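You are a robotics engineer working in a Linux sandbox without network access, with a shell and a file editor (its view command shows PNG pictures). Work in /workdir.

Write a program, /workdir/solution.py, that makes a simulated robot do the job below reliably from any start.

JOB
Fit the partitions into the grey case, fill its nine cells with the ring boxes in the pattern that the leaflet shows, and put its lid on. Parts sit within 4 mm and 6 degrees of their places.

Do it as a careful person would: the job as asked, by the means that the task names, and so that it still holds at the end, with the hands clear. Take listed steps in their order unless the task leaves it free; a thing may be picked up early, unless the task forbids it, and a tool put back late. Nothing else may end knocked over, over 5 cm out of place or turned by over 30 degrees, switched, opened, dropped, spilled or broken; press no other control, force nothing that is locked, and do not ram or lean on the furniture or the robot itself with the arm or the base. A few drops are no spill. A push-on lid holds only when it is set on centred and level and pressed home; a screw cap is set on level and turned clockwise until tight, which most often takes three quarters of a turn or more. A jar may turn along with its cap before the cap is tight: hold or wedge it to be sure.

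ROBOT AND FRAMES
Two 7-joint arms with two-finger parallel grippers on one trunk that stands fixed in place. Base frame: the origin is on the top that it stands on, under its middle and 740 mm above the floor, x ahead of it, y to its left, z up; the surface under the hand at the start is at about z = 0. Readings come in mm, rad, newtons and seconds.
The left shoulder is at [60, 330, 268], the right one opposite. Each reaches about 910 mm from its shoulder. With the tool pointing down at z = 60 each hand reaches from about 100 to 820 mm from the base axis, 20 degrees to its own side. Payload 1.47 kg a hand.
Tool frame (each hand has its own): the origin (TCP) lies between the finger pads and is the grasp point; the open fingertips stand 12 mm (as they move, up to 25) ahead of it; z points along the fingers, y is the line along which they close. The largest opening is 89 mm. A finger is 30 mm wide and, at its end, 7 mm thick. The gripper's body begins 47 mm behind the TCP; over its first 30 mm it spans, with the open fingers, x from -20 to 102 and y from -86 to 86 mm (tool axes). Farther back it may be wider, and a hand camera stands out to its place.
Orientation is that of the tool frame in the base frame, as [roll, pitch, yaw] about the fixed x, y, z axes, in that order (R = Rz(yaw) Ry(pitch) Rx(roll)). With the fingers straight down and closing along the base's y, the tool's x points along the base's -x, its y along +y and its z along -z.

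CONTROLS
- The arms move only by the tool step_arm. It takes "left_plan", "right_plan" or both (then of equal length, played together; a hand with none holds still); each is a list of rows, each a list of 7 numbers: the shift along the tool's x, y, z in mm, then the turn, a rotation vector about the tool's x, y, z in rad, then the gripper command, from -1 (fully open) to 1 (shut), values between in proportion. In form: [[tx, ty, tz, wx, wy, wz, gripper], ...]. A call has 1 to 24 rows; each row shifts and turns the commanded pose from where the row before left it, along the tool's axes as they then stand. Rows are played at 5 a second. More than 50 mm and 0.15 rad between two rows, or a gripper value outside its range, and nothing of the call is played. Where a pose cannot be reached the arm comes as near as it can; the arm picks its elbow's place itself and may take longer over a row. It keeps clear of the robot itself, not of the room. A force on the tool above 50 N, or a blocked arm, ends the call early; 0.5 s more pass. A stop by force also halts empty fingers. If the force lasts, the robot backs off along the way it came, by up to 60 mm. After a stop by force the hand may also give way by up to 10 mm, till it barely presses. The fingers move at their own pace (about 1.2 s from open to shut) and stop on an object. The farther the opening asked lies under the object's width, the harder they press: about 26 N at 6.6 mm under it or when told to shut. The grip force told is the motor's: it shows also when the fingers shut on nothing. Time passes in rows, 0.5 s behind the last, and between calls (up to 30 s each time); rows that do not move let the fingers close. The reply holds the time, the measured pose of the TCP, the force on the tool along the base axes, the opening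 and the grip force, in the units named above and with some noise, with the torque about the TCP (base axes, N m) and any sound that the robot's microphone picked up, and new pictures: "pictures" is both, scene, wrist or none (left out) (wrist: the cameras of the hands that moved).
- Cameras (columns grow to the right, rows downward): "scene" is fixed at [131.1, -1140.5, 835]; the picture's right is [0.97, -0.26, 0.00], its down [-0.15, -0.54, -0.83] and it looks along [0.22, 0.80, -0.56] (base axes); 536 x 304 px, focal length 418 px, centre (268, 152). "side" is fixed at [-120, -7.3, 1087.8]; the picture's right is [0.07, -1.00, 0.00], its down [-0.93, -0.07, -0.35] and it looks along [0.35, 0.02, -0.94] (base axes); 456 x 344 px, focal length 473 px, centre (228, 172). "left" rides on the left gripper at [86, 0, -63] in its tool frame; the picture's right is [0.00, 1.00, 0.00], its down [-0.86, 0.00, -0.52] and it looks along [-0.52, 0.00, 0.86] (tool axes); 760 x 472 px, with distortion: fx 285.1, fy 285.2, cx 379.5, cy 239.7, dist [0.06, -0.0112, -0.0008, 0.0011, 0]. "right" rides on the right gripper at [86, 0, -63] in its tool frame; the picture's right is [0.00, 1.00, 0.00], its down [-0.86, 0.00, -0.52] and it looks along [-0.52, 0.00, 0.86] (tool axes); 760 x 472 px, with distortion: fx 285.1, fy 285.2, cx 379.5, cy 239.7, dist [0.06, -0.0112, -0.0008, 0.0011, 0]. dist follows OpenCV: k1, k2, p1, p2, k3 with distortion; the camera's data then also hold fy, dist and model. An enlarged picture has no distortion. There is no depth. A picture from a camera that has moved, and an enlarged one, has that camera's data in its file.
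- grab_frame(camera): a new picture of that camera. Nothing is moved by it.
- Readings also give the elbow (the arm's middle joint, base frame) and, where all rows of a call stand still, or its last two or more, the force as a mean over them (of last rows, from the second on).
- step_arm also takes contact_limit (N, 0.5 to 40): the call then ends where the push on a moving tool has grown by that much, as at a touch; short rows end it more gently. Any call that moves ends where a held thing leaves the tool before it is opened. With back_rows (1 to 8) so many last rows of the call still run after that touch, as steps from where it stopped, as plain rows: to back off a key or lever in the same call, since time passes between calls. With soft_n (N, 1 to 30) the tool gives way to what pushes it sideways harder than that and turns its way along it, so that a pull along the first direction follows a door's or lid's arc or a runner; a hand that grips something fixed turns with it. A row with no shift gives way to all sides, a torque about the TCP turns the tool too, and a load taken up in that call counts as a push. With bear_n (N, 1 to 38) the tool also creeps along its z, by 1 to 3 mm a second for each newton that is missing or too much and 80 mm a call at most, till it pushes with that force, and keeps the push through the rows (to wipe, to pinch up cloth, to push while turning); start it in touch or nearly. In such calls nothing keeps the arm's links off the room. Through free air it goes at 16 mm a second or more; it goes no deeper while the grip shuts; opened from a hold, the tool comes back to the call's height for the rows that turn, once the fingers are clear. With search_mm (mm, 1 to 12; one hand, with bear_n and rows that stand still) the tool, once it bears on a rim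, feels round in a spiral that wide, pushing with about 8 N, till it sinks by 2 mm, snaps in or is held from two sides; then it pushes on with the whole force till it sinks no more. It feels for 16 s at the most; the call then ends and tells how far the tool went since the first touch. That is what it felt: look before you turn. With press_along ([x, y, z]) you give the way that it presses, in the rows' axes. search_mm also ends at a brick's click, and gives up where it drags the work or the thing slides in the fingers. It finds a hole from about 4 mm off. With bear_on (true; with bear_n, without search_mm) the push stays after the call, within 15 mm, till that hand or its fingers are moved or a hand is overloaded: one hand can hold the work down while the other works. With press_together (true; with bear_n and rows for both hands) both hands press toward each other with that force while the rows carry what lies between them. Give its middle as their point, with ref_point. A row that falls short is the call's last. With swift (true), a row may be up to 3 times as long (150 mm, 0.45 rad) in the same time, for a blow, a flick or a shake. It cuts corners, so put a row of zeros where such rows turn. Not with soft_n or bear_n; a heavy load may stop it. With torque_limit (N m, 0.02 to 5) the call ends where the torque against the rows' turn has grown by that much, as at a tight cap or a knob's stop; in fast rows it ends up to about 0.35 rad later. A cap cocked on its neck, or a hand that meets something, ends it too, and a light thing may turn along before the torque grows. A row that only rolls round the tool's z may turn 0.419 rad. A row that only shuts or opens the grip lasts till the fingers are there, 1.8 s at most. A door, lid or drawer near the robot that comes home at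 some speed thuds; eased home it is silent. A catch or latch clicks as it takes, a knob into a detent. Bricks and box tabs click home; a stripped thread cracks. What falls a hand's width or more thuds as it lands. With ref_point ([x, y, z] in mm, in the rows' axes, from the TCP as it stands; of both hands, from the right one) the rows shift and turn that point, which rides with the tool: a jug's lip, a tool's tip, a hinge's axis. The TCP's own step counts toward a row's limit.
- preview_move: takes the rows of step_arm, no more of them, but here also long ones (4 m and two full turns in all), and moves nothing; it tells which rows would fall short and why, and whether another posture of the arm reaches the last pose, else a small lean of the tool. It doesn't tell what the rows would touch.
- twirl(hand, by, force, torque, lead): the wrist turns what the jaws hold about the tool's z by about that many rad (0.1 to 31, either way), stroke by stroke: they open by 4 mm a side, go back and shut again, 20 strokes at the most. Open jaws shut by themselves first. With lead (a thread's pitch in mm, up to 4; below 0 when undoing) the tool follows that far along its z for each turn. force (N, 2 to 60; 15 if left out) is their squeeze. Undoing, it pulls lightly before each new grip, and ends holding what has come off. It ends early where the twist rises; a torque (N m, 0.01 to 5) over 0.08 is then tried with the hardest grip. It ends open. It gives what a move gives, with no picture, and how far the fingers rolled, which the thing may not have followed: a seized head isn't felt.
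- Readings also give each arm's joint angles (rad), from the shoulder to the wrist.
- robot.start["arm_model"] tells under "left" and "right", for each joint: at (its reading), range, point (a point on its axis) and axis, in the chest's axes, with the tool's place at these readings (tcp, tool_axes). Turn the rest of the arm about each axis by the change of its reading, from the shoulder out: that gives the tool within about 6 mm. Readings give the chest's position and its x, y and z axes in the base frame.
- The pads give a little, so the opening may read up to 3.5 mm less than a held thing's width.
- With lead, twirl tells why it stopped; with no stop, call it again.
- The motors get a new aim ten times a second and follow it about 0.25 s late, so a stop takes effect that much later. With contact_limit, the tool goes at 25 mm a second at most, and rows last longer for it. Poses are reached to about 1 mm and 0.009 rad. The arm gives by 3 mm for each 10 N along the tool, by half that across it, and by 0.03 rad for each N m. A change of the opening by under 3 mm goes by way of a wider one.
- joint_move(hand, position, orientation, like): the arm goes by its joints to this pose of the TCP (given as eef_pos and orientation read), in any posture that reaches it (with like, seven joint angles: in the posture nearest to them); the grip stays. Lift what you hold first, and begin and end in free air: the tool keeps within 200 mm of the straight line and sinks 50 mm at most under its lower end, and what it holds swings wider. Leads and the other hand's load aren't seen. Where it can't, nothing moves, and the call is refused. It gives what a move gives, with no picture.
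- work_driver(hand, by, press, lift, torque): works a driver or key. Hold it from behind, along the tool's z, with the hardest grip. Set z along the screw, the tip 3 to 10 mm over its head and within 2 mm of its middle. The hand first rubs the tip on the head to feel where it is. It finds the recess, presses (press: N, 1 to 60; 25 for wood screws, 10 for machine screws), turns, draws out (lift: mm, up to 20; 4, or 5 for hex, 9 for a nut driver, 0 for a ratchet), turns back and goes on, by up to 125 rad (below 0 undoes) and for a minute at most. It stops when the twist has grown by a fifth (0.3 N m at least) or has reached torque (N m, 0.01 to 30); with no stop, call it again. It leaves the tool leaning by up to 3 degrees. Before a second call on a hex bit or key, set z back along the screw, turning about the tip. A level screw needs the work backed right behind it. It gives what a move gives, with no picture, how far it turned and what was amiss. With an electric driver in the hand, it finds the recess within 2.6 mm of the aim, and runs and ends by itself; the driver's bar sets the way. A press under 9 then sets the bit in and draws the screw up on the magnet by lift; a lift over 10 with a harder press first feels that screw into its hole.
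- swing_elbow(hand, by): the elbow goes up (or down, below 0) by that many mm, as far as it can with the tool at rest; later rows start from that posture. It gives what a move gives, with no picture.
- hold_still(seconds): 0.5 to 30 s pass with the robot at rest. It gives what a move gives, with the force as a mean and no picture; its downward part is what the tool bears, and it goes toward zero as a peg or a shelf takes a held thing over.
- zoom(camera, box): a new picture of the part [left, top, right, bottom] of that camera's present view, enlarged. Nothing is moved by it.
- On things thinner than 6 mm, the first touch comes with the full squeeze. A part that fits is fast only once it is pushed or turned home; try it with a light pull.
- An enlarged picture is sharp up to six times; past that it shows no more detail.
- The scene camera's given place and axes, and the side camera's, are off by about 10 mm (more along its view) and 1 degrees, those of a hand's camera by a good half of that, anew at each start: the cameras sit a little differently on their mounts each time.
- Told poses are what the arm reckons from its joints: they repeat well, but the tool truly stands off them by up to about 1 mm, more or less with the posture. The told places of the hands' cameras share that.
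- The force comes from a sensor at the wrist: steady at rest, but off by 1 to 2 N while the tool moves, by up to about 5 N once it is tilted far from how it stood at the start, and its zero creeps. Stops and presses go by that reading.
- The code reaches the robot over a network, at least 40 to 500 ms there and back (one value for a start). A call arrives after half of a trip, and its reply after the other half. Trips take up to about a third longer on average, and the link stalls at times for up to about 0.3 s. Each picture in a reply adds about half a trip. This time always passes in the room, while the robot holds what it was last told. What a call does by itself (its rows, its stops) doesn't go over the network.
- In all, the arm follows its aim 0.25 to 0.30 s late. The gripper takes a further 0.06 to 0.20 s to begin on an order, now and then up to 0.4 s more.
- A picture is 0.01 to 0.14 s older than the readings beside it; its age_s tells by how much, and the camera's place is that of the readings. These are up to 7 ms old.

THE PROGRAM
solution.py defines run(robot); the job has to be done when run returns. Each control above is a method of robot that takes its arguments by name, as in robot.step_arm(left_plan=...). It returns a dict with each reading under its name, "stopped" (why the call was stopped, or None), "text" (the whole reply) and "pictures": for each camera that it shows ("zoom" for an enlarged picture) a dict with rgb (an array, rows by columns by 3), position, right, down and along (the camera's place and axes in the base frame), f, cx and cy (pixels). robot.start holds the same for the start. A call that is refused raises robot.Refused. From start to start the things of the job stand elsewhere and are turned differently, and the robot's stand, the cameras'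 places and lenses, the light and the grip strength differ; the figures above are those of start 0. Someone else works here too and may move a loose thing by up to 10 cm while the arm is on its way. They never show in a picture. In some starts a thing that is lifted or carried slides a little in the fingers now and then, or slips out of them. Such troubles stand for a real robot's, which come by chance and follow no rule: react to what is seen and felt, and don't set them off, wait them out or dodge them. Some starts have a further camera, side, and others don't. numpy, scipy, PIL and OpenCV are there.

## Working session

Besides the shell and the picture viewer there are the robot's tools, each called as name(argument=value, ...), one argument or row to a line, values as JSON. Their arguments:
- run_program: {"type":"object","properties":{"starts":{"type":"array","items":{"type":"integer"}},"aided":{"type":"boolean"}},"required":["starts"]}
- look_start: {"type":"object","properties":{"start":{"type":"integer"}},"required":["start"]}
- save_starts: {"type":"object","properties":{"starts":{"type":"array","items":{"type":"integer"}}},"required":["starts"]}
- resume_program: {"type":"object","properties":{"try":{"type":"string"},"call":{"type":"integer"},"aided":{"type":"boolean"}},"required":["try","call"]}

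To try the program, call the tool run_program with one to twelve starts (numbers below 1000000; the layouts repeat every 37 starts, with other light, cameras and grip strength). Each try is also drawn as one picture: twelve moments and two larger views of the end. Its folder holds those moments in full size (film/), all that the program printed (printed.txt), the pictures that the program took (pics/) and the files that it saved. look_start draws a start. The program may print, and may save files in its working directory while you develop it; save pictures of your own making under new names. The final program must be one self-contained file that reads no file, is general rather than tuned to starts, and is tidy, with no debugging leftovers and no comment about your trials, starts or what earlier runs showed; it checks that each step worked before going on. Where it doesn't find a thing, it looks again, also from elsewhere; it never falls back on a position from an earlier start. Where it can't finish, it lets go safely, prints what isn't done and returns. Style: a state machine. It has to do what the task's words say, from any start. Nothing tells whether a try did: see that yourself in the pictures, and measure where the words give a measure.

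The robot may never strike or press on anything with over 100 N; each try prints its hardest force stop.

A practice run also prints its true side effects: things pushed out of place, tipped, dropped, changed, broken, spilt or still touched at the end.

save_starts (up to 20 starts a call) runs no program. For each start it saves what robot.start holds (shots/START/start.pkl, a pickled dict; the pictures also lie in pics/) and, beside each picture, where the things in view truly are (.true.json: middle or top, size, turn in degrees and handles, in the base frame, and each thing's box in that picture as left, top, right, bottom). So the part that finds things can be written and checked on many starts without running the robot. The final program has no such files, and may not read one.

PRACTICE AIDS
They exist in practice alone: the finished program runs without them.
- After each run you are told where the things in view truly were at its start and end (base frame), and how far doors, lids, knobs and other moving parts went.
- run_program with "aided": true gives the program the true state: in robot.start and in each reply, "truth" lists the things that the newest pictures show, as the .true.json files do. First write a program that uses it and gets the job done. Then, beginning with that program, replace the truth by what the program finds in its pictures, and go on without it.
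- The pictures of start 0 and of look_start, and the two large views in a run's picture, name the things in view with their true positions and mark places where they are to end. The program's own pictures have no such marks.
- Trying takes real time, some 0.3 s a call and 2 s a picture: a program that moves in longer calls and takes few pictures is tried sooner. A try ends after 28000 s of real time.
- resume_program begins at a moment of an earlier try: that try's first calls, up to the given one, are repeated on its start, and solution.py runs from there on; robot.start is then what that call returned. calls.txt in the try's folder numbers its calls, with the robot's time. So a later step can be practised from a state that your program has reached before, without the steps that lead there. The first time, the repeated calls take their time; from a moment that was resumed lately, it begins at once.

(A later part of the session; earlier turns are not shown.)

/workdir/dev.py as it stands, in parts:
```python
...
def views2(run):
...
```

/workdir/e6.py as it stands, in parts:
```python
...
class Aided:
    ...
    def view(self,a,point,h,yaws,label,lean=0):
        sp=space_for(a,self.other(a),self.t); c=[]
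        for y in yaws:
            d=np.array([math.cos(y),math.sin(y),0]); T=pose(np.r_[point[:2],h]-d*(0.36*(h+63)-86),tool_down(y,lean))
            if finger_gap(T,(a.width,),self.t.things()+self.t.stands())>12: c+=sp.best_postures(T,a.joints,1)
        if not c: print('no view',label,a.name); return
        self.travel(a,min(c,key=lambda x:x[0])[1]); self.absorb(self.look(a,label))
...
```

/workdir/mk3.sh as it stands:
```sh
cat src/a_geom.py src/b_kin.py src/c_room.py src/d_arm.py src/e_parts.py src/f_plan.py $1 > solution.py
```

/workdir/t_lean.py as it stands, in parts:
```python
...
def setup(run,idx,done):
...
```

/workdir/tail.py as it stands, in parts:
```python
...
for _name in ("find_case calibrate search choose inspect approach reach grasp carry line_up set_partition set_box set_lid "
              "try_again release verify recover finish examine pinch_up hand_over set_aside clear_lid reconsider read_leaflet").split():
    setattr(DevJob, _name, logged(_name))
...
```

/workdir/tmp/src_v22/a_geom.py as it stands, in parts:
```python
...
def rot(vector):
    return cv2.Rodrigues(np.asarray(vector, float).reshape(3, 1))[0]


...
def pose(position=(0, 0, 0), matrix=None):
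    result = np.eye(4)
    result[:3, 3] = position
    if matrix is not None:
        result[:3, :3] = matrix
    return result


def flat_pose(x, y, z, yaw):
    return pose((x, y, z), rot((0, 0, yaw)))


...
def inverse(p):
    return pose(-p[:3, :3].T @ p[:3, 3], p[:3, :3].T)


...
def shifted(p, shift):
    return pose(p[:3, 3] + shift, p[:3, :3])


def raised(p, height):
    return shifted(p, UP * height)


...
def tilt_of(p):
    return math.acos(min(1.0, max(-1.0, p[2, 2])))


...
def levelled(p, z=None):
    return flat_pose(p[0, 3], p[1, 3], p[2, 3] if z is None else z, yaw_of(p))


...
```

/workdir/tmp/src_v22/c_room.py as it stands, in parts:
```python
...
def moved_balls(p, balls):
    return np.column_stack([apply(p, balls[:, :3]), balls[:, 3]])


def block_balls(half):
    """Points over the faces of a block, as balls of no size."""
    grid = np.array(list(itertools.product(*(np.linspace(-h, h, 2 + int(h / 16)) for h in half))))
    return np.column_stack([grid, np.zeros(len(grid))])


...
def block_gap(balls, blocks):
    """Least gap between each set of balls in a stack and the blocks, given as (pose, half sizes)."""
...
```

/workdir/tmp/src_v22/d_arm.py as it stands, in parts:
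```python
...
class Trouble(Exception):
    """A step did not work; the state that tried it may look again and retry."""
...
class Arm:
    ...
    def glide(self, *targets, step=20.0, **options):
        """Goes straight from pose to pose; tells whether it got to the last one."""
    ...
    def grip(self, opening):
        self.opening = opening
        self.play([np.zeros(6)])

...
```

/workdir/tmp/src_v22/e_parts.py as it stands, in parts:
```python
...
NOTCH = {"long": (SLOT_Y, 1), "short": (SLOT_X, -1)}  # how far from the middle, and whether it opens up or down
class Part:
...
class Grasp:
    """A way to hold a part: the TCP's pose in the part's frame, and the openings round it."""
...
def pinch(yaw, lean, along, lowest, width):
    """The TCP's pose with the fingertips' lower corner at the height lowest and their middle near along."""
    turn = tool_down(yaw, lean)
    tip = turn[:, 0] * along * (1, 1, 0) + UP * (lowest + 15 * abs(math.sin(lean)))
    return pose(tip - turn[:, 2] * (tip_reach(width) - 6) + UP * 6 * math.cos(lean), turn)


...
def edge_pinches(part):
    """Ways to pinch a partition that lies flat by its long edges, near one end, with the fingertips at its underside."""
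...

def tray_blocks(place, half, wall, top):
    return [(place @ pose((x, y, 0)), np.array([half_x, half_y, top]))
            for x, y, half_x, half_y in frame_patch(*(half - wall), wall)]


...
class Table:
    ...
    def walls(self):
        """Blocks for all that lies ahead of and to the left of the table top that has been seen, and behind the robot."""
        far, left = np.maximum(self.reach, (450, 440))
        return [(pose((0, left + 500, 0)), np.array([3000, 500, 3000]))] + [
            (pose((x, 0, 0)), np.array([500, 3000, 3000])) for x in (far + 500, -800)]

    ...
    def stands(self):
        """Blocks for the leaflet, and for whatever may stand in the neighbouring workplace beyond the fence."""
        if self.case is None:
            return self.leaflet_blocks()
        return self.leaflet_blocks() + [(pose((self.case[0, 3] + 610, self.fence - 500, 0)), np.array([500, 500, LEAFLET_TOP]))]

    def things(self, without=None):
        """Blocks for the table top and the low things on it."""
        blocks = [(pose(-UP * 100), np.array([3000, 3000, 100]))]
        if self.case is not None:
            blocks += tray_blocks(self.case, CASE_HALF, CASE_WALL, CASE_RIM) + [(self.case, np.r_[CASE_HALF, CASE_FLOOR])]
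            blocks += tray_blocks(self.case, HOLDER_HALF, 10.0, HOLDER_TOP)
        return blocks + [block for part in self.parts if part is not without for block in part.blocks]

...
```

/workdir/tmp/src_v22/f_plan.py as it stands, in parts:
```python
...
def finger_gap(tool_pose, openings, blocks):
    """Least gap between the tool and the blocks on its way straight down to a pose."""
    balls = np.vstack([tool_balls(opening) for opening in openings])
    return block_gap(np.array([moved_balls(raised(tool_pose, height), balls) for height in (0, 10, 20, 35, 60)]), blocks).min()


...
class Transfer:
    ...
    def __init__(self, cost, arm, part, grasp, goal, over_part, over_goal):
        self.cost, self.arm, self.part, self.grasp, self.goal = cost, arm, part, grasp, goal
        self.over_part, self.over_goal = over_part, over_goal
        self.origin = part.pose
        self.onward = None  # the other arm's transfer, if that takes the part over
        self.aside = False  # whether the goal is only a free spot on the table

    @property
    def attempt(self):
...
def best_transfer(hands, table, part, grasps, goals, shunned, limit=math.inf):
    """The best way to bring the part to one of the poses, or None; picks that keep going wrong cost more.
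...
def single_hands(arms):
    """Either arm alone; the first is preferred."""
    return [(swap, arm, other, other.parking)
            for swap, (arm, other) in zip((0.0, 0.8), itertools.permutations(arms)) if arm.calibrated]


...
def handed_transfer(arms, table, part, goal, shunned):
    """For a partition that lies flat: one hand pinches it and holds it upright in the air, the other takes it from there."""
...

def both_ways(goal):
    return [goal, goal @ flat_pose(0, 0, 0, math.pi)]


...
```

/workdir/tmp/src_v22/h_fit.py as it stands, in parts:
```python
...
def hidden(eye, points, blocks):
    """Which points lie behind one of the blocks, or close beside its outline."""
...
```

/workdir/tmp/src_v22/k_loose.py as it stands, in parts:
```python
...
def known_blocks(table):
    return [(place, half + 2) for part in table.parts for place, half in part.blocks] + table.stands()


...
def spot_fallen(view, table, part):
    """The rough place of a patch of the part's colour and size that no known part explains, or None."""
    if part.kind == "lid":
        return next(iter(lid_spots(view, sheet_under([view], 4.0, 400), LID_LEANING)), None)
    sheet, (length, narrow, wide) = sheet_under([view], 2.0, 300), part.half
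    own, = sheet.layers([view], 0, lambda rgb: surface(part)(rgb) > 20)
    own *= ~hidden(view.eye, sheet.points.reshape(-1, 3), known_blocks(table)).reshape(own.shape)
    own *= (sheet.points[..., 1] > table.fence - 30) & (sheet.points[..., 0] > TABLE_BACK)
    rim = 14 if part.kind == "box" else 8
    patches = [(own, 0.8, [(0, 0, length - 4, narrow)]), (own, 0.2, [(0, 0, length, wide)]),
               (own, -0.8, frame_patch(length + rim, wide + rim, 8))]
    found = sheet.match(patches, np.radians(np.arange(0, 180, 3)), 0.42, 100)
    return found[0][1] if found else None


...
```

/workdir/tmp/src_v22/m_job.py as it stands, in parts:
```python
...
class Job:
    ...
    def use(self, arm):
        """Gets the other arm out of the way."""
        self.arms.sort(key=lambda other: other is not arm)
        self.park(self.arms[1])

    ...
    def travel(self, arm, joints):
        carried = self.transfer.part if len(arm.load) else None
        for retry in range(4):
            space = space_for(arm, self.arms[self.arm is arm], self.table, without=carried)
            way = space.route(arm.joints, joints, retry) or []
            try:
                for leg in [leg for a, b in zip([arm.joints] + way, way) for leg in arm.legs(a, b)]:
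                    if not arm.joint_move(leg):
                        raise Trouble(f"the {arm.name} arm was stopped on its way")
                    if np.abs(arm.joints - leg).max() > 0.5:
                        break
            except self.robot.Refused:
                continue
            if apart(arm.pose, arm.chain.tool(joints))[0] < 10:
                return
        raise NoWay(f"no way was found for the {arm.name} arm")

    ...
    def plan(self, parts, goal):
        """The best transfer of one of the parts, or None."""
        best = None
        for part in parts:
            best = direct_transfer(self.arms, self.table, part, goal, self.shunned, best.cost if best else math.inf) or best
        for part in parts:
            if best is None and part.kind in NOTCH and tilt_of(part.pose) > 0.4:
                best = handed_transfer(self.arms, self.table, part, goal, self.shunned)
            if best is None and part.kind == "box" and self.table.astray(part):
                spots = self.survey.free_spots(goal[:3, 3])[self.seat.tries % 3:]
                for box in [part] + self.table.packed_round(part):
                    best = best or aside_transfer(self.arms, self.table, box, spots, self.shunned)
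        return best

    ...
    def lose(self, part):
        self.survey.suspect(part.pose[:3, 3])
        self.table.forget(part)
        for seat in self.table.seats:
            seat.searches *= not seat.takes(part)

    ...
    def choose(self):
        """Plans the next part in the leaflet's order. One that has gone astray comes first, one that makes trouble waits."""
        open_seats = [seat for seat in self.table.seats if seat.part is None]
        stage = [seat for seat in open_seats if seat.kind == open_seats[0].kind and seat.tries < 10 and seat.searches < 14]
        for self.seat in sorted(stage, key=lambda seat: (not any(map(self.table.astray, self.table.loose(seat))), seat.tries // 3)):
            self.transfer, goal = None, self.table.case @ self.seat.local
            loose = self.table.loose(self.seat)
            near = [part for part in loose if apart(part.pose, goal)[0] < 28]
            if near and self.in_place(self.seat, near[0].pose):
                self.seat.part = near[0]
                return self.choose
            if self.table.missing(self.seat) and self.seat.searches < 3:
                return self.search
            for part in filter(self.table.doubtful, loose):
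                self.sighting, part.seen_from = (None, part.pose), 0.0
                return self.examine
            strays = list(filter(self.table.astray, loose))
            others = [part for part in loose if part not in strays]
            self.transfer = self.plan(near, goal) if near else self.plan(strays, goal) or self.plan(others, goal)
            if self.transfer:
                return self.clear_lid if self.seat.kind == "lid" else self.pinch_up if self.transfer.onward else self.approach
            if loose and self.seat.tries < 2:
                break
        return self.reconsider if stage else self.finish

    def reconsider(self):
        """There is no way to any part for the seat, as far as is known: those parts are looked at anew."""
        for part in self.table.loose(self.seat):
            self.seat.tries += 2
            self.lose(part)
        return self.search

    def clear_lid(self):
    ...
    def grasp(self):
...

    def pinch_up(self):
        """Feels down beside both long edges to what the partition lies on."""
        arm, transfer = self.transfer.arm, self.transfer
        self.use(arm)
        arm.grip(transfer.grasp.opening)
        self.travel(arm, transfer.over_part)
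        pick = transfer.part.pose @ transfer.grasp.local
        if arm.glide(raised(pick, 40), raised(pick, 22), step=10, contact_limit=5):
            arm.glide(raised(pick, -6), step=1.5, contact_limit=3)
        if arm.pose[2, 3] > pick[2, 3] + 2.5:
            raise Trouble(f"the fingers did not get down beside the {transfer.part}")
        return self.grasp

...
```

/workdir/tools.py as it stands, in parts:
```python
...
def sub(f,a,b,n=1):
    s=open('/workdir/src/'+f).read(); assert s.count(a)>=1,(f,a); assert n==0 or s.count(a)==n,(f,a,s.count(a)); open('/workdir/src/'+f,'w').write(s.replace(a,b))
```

```bash
cd /workdir && sed -n 116,175p runs/050_start64/log.txt | cut -c1-230 | grep -v "saw \|pic "; python - <<'E'
from dev import *
L=views2('050_start72')
for i,r in enumerate(L[36:],36): print(i,r['call'],r['state'],r['tool'][:3,3],[(p[:3,3].round().tolist(),round(math.degrees(tilt_of(p)))) for k,c,p in r['known'] if k=='short'])
E
grep -n "def hidden" -A16 src/*.py
```

```text
[97s #43] choose
[97s #43] search
      green ring box [394.  127.5  20. ] err [1.  0.5 0. ] yaw 1.1
      yellow ring box [157.3 -79.   20. ] err [ 0.3 -1.   0. ] yaw -0.1
[102s #45] examine
    sighting [ 246.4 -300.6    0. ] yaw 96.0 tilt 0.0
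    last part long partition [ 247.8 -313.    17.8] yaw 95.3 tilt 86.7 err [0.8 0.  0.8] yaw 0.3 [([247.0, -313.0, 17.0], 90), ([393.0, -59.0, 14.0], 0)]
    cpu 3.2
[114s #51] choose
    -> long partition at (-28, 0) in the case: left cost 8.3 from [ 247.8 -313.    17.8] yaw 95.3 tilt 86.7 grasp [85.4 23.8  1.4] w 22.0 open 32.0 tilt 87
       onward right meeting [330.   0. 170.] yaw 0.0 tilt 0.0 grasp [-20.    0.   21.7] tilt 0
[114s #51] pinch_up
[130s #55] grasp
grasp: the long partition is not between the fingers
[135s #57] recover
    #58 stopped step_arm: stopped in row 2 (left hand): the held thing left the tool; the commanded pose is now the measured one pos [ 240.1 -228.5   97.5] F [ 0.1 -0.3 -0.1] w 0.0
recover: the long partition is not between the fingers
[136s #58] recover
[139s #60] choose
[139s #60] search
      yellow ring box [158.1 -79.1  20. ] err [ 1.1 -1.1  0. ] yaw 0.1
[142s #62] examine
    sighting [ 242.6 -319.9    0. ] yaw 96.0 tilt 0.0
    last part long partition [ 247.9 -315.1   17.6] yaw 95.5 tilt 88.9 err [ 0.9 -0.1  0.6] yaw -0.5 [([247.0, -315.0, 17.0], 90), ([393.0, -59.0, 14.0], 0)]
    cpu 3.1
[158s #68] choose
    -> long partition at (-28, 0) in the case: left cost 8.9 from [ 247.9 -315.1   17.6] yaw 95.5 tilt 88.9 grasp [96.4 24.3  0.5] w 22.0 open 32.0 tilt 89
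       onward right meeting [330.   0. 170.] yaw 0.0 tilt 0.0 grasp [-20.    0.   21.7] tilt 0
[158s #68] pinch_up
[174s #72] grasp
[179s #74] carry
[184s #76] hand_over
[202s #84] carry
[204s #85] line_up
    held: [338.5 -61.   45.9] yaw -89.5 tilt 0.3 err [1.5 1.  0.9] yaw 0.5 vs expected [0.6 0.2 0. ] yaw 0.3 tilt 0.0
    case ok True moved [0.7 0.4] -0.12 err [ 1.4 -0.9] 0.06
[206s #87] set_partition
    #89 stopped step_arm: stopped in row 12 (right hand): the force on the tool changed by as much as was asked; the commanded pose now lies on the row's line, as far along as the tool got pos [338.1 -36.   59. ] F [ 0.2 -1.   0.1
    #90 stopped step_arm: stopped in row 10 (right hand): the force on the tool changed by as much as was asked; the commanded pose now lies on the row's line, as far along as the tool got pos [338.4 -38.7  36. ] F [-0.5 -0.5  1.2
    lowered: gap 0.7 F [-0.5 -0.5  1.2] T [ 2. -2.  1.]
36 159 examine [ 302.48 -181.36  205.87] [([309.0, -266.0, 2.0], 93)]
37 161 examine [ 309.62 -264.34  180.31] [([309.0, -266.0, 2.0], 93)]
38 163 examine [ 308.78 -268.49  180.57] [([309.0, -266.0, 2.0], 93)]
39 165 search [ 321.78 -264.28  240.27] []
40 167 examine [ 301.59 -181.1   205.75] []
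41 169 examine [ 308.58 -264.85  180.41] []
42 171 examine [ 307.14 -268.4   180.21] []
43 173 search [ 211.24 -263.93  240.29] [([309.0, -266.0, 3.0], 92)]
44 175 examine [ 303.4  -180.79  205.46] [([309.0, -266.0, 3.0], 92)]
45 177 examine [ 309.64 -263.83  180.24] [([309.0, -266.0, 3.0], 92)]
46 179 examine [ 308.77 -267.75  179.69] [([309.0, -266.0, 3.0], 92)]
47 181 search [ 320.99 -263.93  240.42] []
48 183 examine [ 301.18 -181.31  205.38] []
49 185 examine [ 307.16 -263.39  180.54] []
50 187 examine [ 306.46 -268.03  180.43] []
51 189 search [ 210.92 -263.93  239.74] [([309.0, -266.0, 3.0], 90)]
52 191 examine [ 302.42 -182.03  205.15] [([309.0, -266.0, 3.0], 90)]
53 193 examine [ 309.04 -264.44  180.56] [([309.0, -266.0, 3.0], 90)]
54 195 examine [ 308.58 -268.84  180.43] [([309.0, -266.0, 3.0], 90)]
55 197 search [ 321.35 -263.65  240.55] []
56 199 examine [ 300.72 -181.66  205.07] []
57 201 examine [ 307.36 -264.4   179.98] []
58 203 examine [ 306.5  -268.55  180.09] []
59 205 search [ 210.89 -264.02  240.61] [([309.0, -266.0, 3.0], 92)]
60 207 examine [ 302.81 -181.2   205.47] [([309.0, -266.0, 3.0], 92)]
61 209 examine [ 308.81 -264.27  180.16] [([309.0, -266.0, 3.0], 92)]
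62 211 examine [ 308.27 -268.31  180.28] [([309.0, -266.0, 3.0], 92)]
63 213 search [ 320.96 -264.17  239.79] []
64 215 examine [ 301.15 -181.73  205.57] []
65 217 examine [ 307.44 -264.58  180.76] []
66 219 examine [ 306.15 -269.13  180.67] []
src/h_fit.py:48:def hidden(eye, points, blocks):
src/h_fit.py-49-    """Which points lie behind one of the blocks, or close beside its outline."""
src/h_fit.py-50-    result = np.zeros(len(points), bool)
src/h_fit.py-51-    for place, half in blocks:
src/h_fit.py-52-        start = apply(inverse(place), eye)
src/h_fit.py-53-        rays = apply(inverse(place), points) - start + 1e-9
src/h_fit.py-54-        low, high = (-half - 1.5 - start) / rays, (half + 1.5 - start) / rays
src/h_fit.py-55-        enter, leave = np.minimum(low, high).max(1), np.maximum(low, high).min(1)
src/h_fit.py-56-        result |= (enter < leave) & (enter < 0.97) & (leave > 0)
src/h_fit.py-57-    return result
src/h_fit.py-58-
src/h_fit.py-59-
src/h_fit.py-60-class Fit:
src/h_fit.py-61-    """The pose at which a model's edges fall on those in the pictures.
src/h_fit.py-62-
src/h_fit.py-63-    model(eye) gives the edges to be seen from a point of the thing's frame. loose tells how far the pose may be off
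src/h_fit.py-64-    along and about its own axes, and blocks what may stand in the way."""
```

```bash
cd /workdir && python - <<'E'
from tools import *
sub('k_loose.py','''    own *= ~hidden(view.eye, sheet.points.reshape(-1, 3), known_blocks(table)).reshape(own.shape)
''','''    beyond = view.eye + 1.04 * (sheet.points.reshape(-1, 3) - view.eye)
    own *= ~hidden(view.eye, beyond, known_blocks(table)).reshape(own.shape)
''')
sub('m_job.py','''        """There is no way to any part for the seat, as far as is known: those parts are looked at anew."""
        for part in self.table.loose(self.seat):
            self.seat.tries += 2
            self.lose(part)
        return self.search
''','''        """As far as is known, there is no way to any part for the seat: one of them is looked at anew."""
        loose = self.table.loose(self.seat)
        if not loose:
            return self.search
        self.seat.tries += 1
        part = loose[self.seat.tries % len(loose)]
        self.lose(part)
        self.sighting = None, part.pose
        return self.examine
''')
sub('e_parts.py','''def tray_blocks(''','''def presses(part):
    """Ways to set the shut fingertips on a partition that lies flat, near its middle."""
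    found = []
    for along, aside, yaw in itertools.product((0, 30, -30, 60, -60), (0, 6, -6), (0, math.pi)):
        spot = levelled(part.pose @ pose((along, 0, 0))) @ pose((0, aside, 0))
        press = spot @ pinch(yaw, 0, 0, part.half[1], 0)
        found.append(Grasp(inverse(part.pose) @ press, 0, 0, abs(along) / 15 + abs(aside) / 6))
    return found


def tray_blocks(''')
sub('f_plan.py','''        self.aside = False  # whether the goal is only a free spot on the table
''','''        self.aside = False  # whether the goal is only a free spot on the table
        self.dragged = grasp.width == 0
''')
sub('f_plan.py','''def both_ways(''','''def drag_transfer(arms, table, part, turn):
    """Slides a partition that lies flat to where there is room to pinch it; each turn begins with another direction."""
    around, balls = table.things(without=part)[1:] + table.stands() + table.walls(), block_balls(part.half)
    ways = np.roll([(1, 0, 0), (-1, 0, 0), (0, 1, 0), (0, -1, 0)], turn, 0) @ levelled(part.pose)[:3, :3].T
    for distance, way in itertools.product((25, 45, 70), ways):
        path = [shifted(part.pose, way * length) for length in np.linspace(0, distance, 6)]
        gaps = block_gap(np.array([moved_balls(place, balls) for place in path]), around)
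        room = max(finger_gap(path[-1] @ grasp.local, (grasp.opening,), around) for grasp in edge_pinches(part))
        if gaps.min() > min(0, gaps[0]) - 1.5 and room > 5:
            transfer = best_transfer(single_hands(arms), table, part, presses(part), path[-1:], [])
            if transfer:
                return transfer
    return None


def both_ways(''')
sub('m_job.py','''                best = handed_transfer(self.arms, self.table, part, goal, self.shunned)
''','''                best = handed_transfer(self.arms, self.table, part, goal, self.shunned)
                if best is None or self.seat.tries % 4 == 3:
                    best = drag_transfer(self.arms, self.table, part, len(self.shunned)) or best
''')
sub('m_job.py','''            if self.transfer:
                return self.clear_lid if self.seat.kind == "lid" else self.pinch_up if self.transfer.onward else self.approach
''','''            if self.transfer and self.seat.kind == "lid":
                return self.clear_lid
            if self.transfer:
                return self.drag if self.transfer.dragged else self.pinch_up if self.transfer.onward else self.approach
''')
sub('m_job.py','''    def pinch_up(self):''','''    def drag(self):
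        """Slides a flat partition clear under a light push of the fingertips; where it went is then looked at anew."""
        arm, transfer = self.transfer.arm, self.transfer
        self.use(arm)
        arm.grip(0)
        self.travel(arm, transfer.over_part)
        press = transfer.part.pose @ transfer.grasp.local
        if arm.glide(raised(press, 40), raised(press, 15), step=10, contact_limit=5):
            arm.glide(raised(press, -8), step=1.5, contact_limit=2)
        if abs(arm.pose[2, 3] - press[2, 3]) > 5:
            raise Trouble(f"the fingertips did not come down on the {transfer.part}")
        arm.glide(shifted(arm.aim, (transfer.goal - transfer.origin)[:3, 3]), step=4, bear_n=4)
        arm.aim = arm.pose
        arm.glide(raised(arm.aim, 60), step=15)
        self.seat.tries += 1
        self.shunned.append(transfer.attempt)
        self.lose(transfer.part)
        return self.choose

    def pinch_up(self):''')
sub('m_job.py','''                        raise Trouble(f"the {arm.name} arm was stopped on its way")''','''                        raise Trouble(arm.readings["stopped"])''')
E
sed -i 's/reconsider read_leaflet"/reconsider read_leaflet drag"/' tail.py
cat > t_drag.py <<'E'
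from t_lean import *
for run,idx in (('050_start40',22),('050_start70',16),('050_start72',36)):
    L=views2(run); idx=max(i for i,r in enumerate(L[:idx+5]) if any(k in NOTCH and tilt_of(p)>1 for k,c,p in r['known'])) if any(k in NOTCH and tilt_of(p)>1 for r in L[:idx+5] for k,c,p in r['known']) else idx
    L,arms,t=setup(run,idx,0)
    flat=[p for p in t.parts if p.kind in NOTCH and tilt_of(p.pose)>0.4]
    print(run,idx,[p.pose[:3,3] for p in flat])
    if run=='050_start40': p=Part('long',flat_pose(202.1,-25.8,1.9,math.radians(89.9))@pose(matrix=rot((math.radians(91.7),0,0)))); t.parts=[q for q in t.parts if q not in flat]+[p]
    else: p=flat[0]
    for turn in range(4):
        t0=time.time(); b=drag_transfer(arms,t,p,turn)
        print('  ',b and (b.arm.name,round(b.cost,1),(b.goal-b.origin)[:3,3],(b.origin@b.grasp.local)[:3,3]),round(time.time()-t0,1))
E
python t_drag.py; python mkresume.py 050_start40 21 1 203 -27 2
```

```text
050_start40 22 []
   ('right', np.float64(2.7), array([ -0.04, -25.  ,   0.  ]), array([202.1, -25.8,  28. ])) 0.1
   ('right', np.float64(2.7), array([ -0.04, -25.  ,   0.  ]), array([202.1, -25.8,  28. ])) 0.1
   ('right', np.float64(2.7), array([ -0.04, -25.  ,   0.  ]), array([202.1, -25.8,  28. ])) 0.1
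   ('right', np.float64(2.7), array([ -0.04, -25.  ,   0.  ]), array([202.1, -25.8,  28. ])) 0.0
050_start70 15 [array([ 271.48, -315.61,   18.71])]
   ('left', np.float64(2.4), array([-0.13, 25.  ,  0.  ]), array([ 271.48, -315.61,   44.81])) 0.0
   ('left', np.float64(2.4), array([-0.13, 25.  ,  0.  ]), array([ 271.48, -315.61,   44.81])) 0.0
   ('left', np.float64(2.7), array([-25.  ,  -0.13,   0.  ]), array([ 271.48, -315.61,   44.81])) 0.1
   ('left', np.float64(2.7), array([  0.13, -25.  ,   0.  ]), array([ 271.48, -315.61,   44.81])) 0.1
050_start72 38 [array([ 308.68, -265.93,    2.2 ])]
   ('left', np.float64(2.2), array([-0.45, 25.  ,  0.  ]), array([ 308.68, -265.93,   28.3 ])) 0.0
   ('left', np.float64(2.3), array([25.  ,  0.45,  0.  ]), array([ 308.68, -265.93,   28.3 ])) 0.0
   ('left', np.float64(2.3), array([-25.  ,  -0.45,   0.  ]), array([ 308.68, -265.93,   28.3 ])) 0.0
   ('left', np.float64(2.4), array([  0.45, -25.  ,   0.  ]), array([ 308.68, -265.93,   28.3 ])) 0.0
```

```bash
cd /workdir && ls && cat mkfinal.sh mkdev.sh && wc -l src/*.py && ls runs | tail -20
```

```text
dev.py
e1.py
e2.py
e3.py
e4.py
e5.py
e6.py
e7.py
e8.py
e9.py
fake.py
lg.sh
mk.sh
mk2.sh
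mk3.sh
mkdev.sh
mkexp.sh
mkfinal.sh
mkresume.py
mkstage.sh
mkstage2.sh
mont.py
pics
rep.sh
rep2.sh
rep3.py
runs
shots
solution.py
src
stage.py
stage2.py
start0
t1.py
t_a.py
t_acc.py
t_acc2.py
t_b.py
t_b2.py
t_box.py
t_c.py
t_cal.py
t_case.py
t_cj.py
t_cj2.py
t_d.py
t_dev.py
t_drag.py
t_e.py
t_ex.py
t_ex2.py
t_ex3.py
t_ex4.py
t_f.py
t_flat.py
t_g2.py
t_g3.py
t_guard.py
t_h.py
t_hp.py
t_ik.py
t_leaf.py
t_leaf2.py
t_leaf3.py
t_leaf4.py
t_leaf5.py
t_lean.py
t_lean2.py
t_lid.py
t_m.py
t_m2.py
t_meas.py
t_p.py
t_p12.py
t_plan.py
t_reach.py
t_route.py
t_route2.py
t_route3.py
t_route4.py
t_route5.py
t_seam.py
t_sk.py
t_srch.py
t_stat.py
t_track.py
t_track2.py
tail.py
tmp
tools.py
xlib.py
#!/bin/bash
cd /workdir; cat src/[a-m]_*.py > solution.py; python -c "import ast;ast.parse(open('solution.py').read())"
#!/bin/bash
cd /workdir; cat src/[a-m]_*.py tail.py > solution.py; python -m pyflakes solution.py 2>/dev/null; python -c "import ast;ast.parse(open('solution.py').read())"
   120 src/a_geom.py
    94 src/b_kin.py
   184 src/c_room.py
   107 src/d_arm.py
   246 src/e_parts.py
   171 src/f_plan.py
   155 src/g_view.py
   155 src/h_fit.py
    99 src/i_see.py
    78 src/j_boxes.py
   108 src/k_flat.py
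   151 src/k_loose.py
    95 src/l_survey.py
   628 src/m_job.py
  2391 total
044_start29
044_start30
044_start32
044_start34
045_start12
046_start20
047_start1001
047_start1002
047_start1003
047_start1004
048_start20
049_start12
050_start40
050_start46
050_start51
050_start56
050_start59
050_start64
050_start70
050_start72
```

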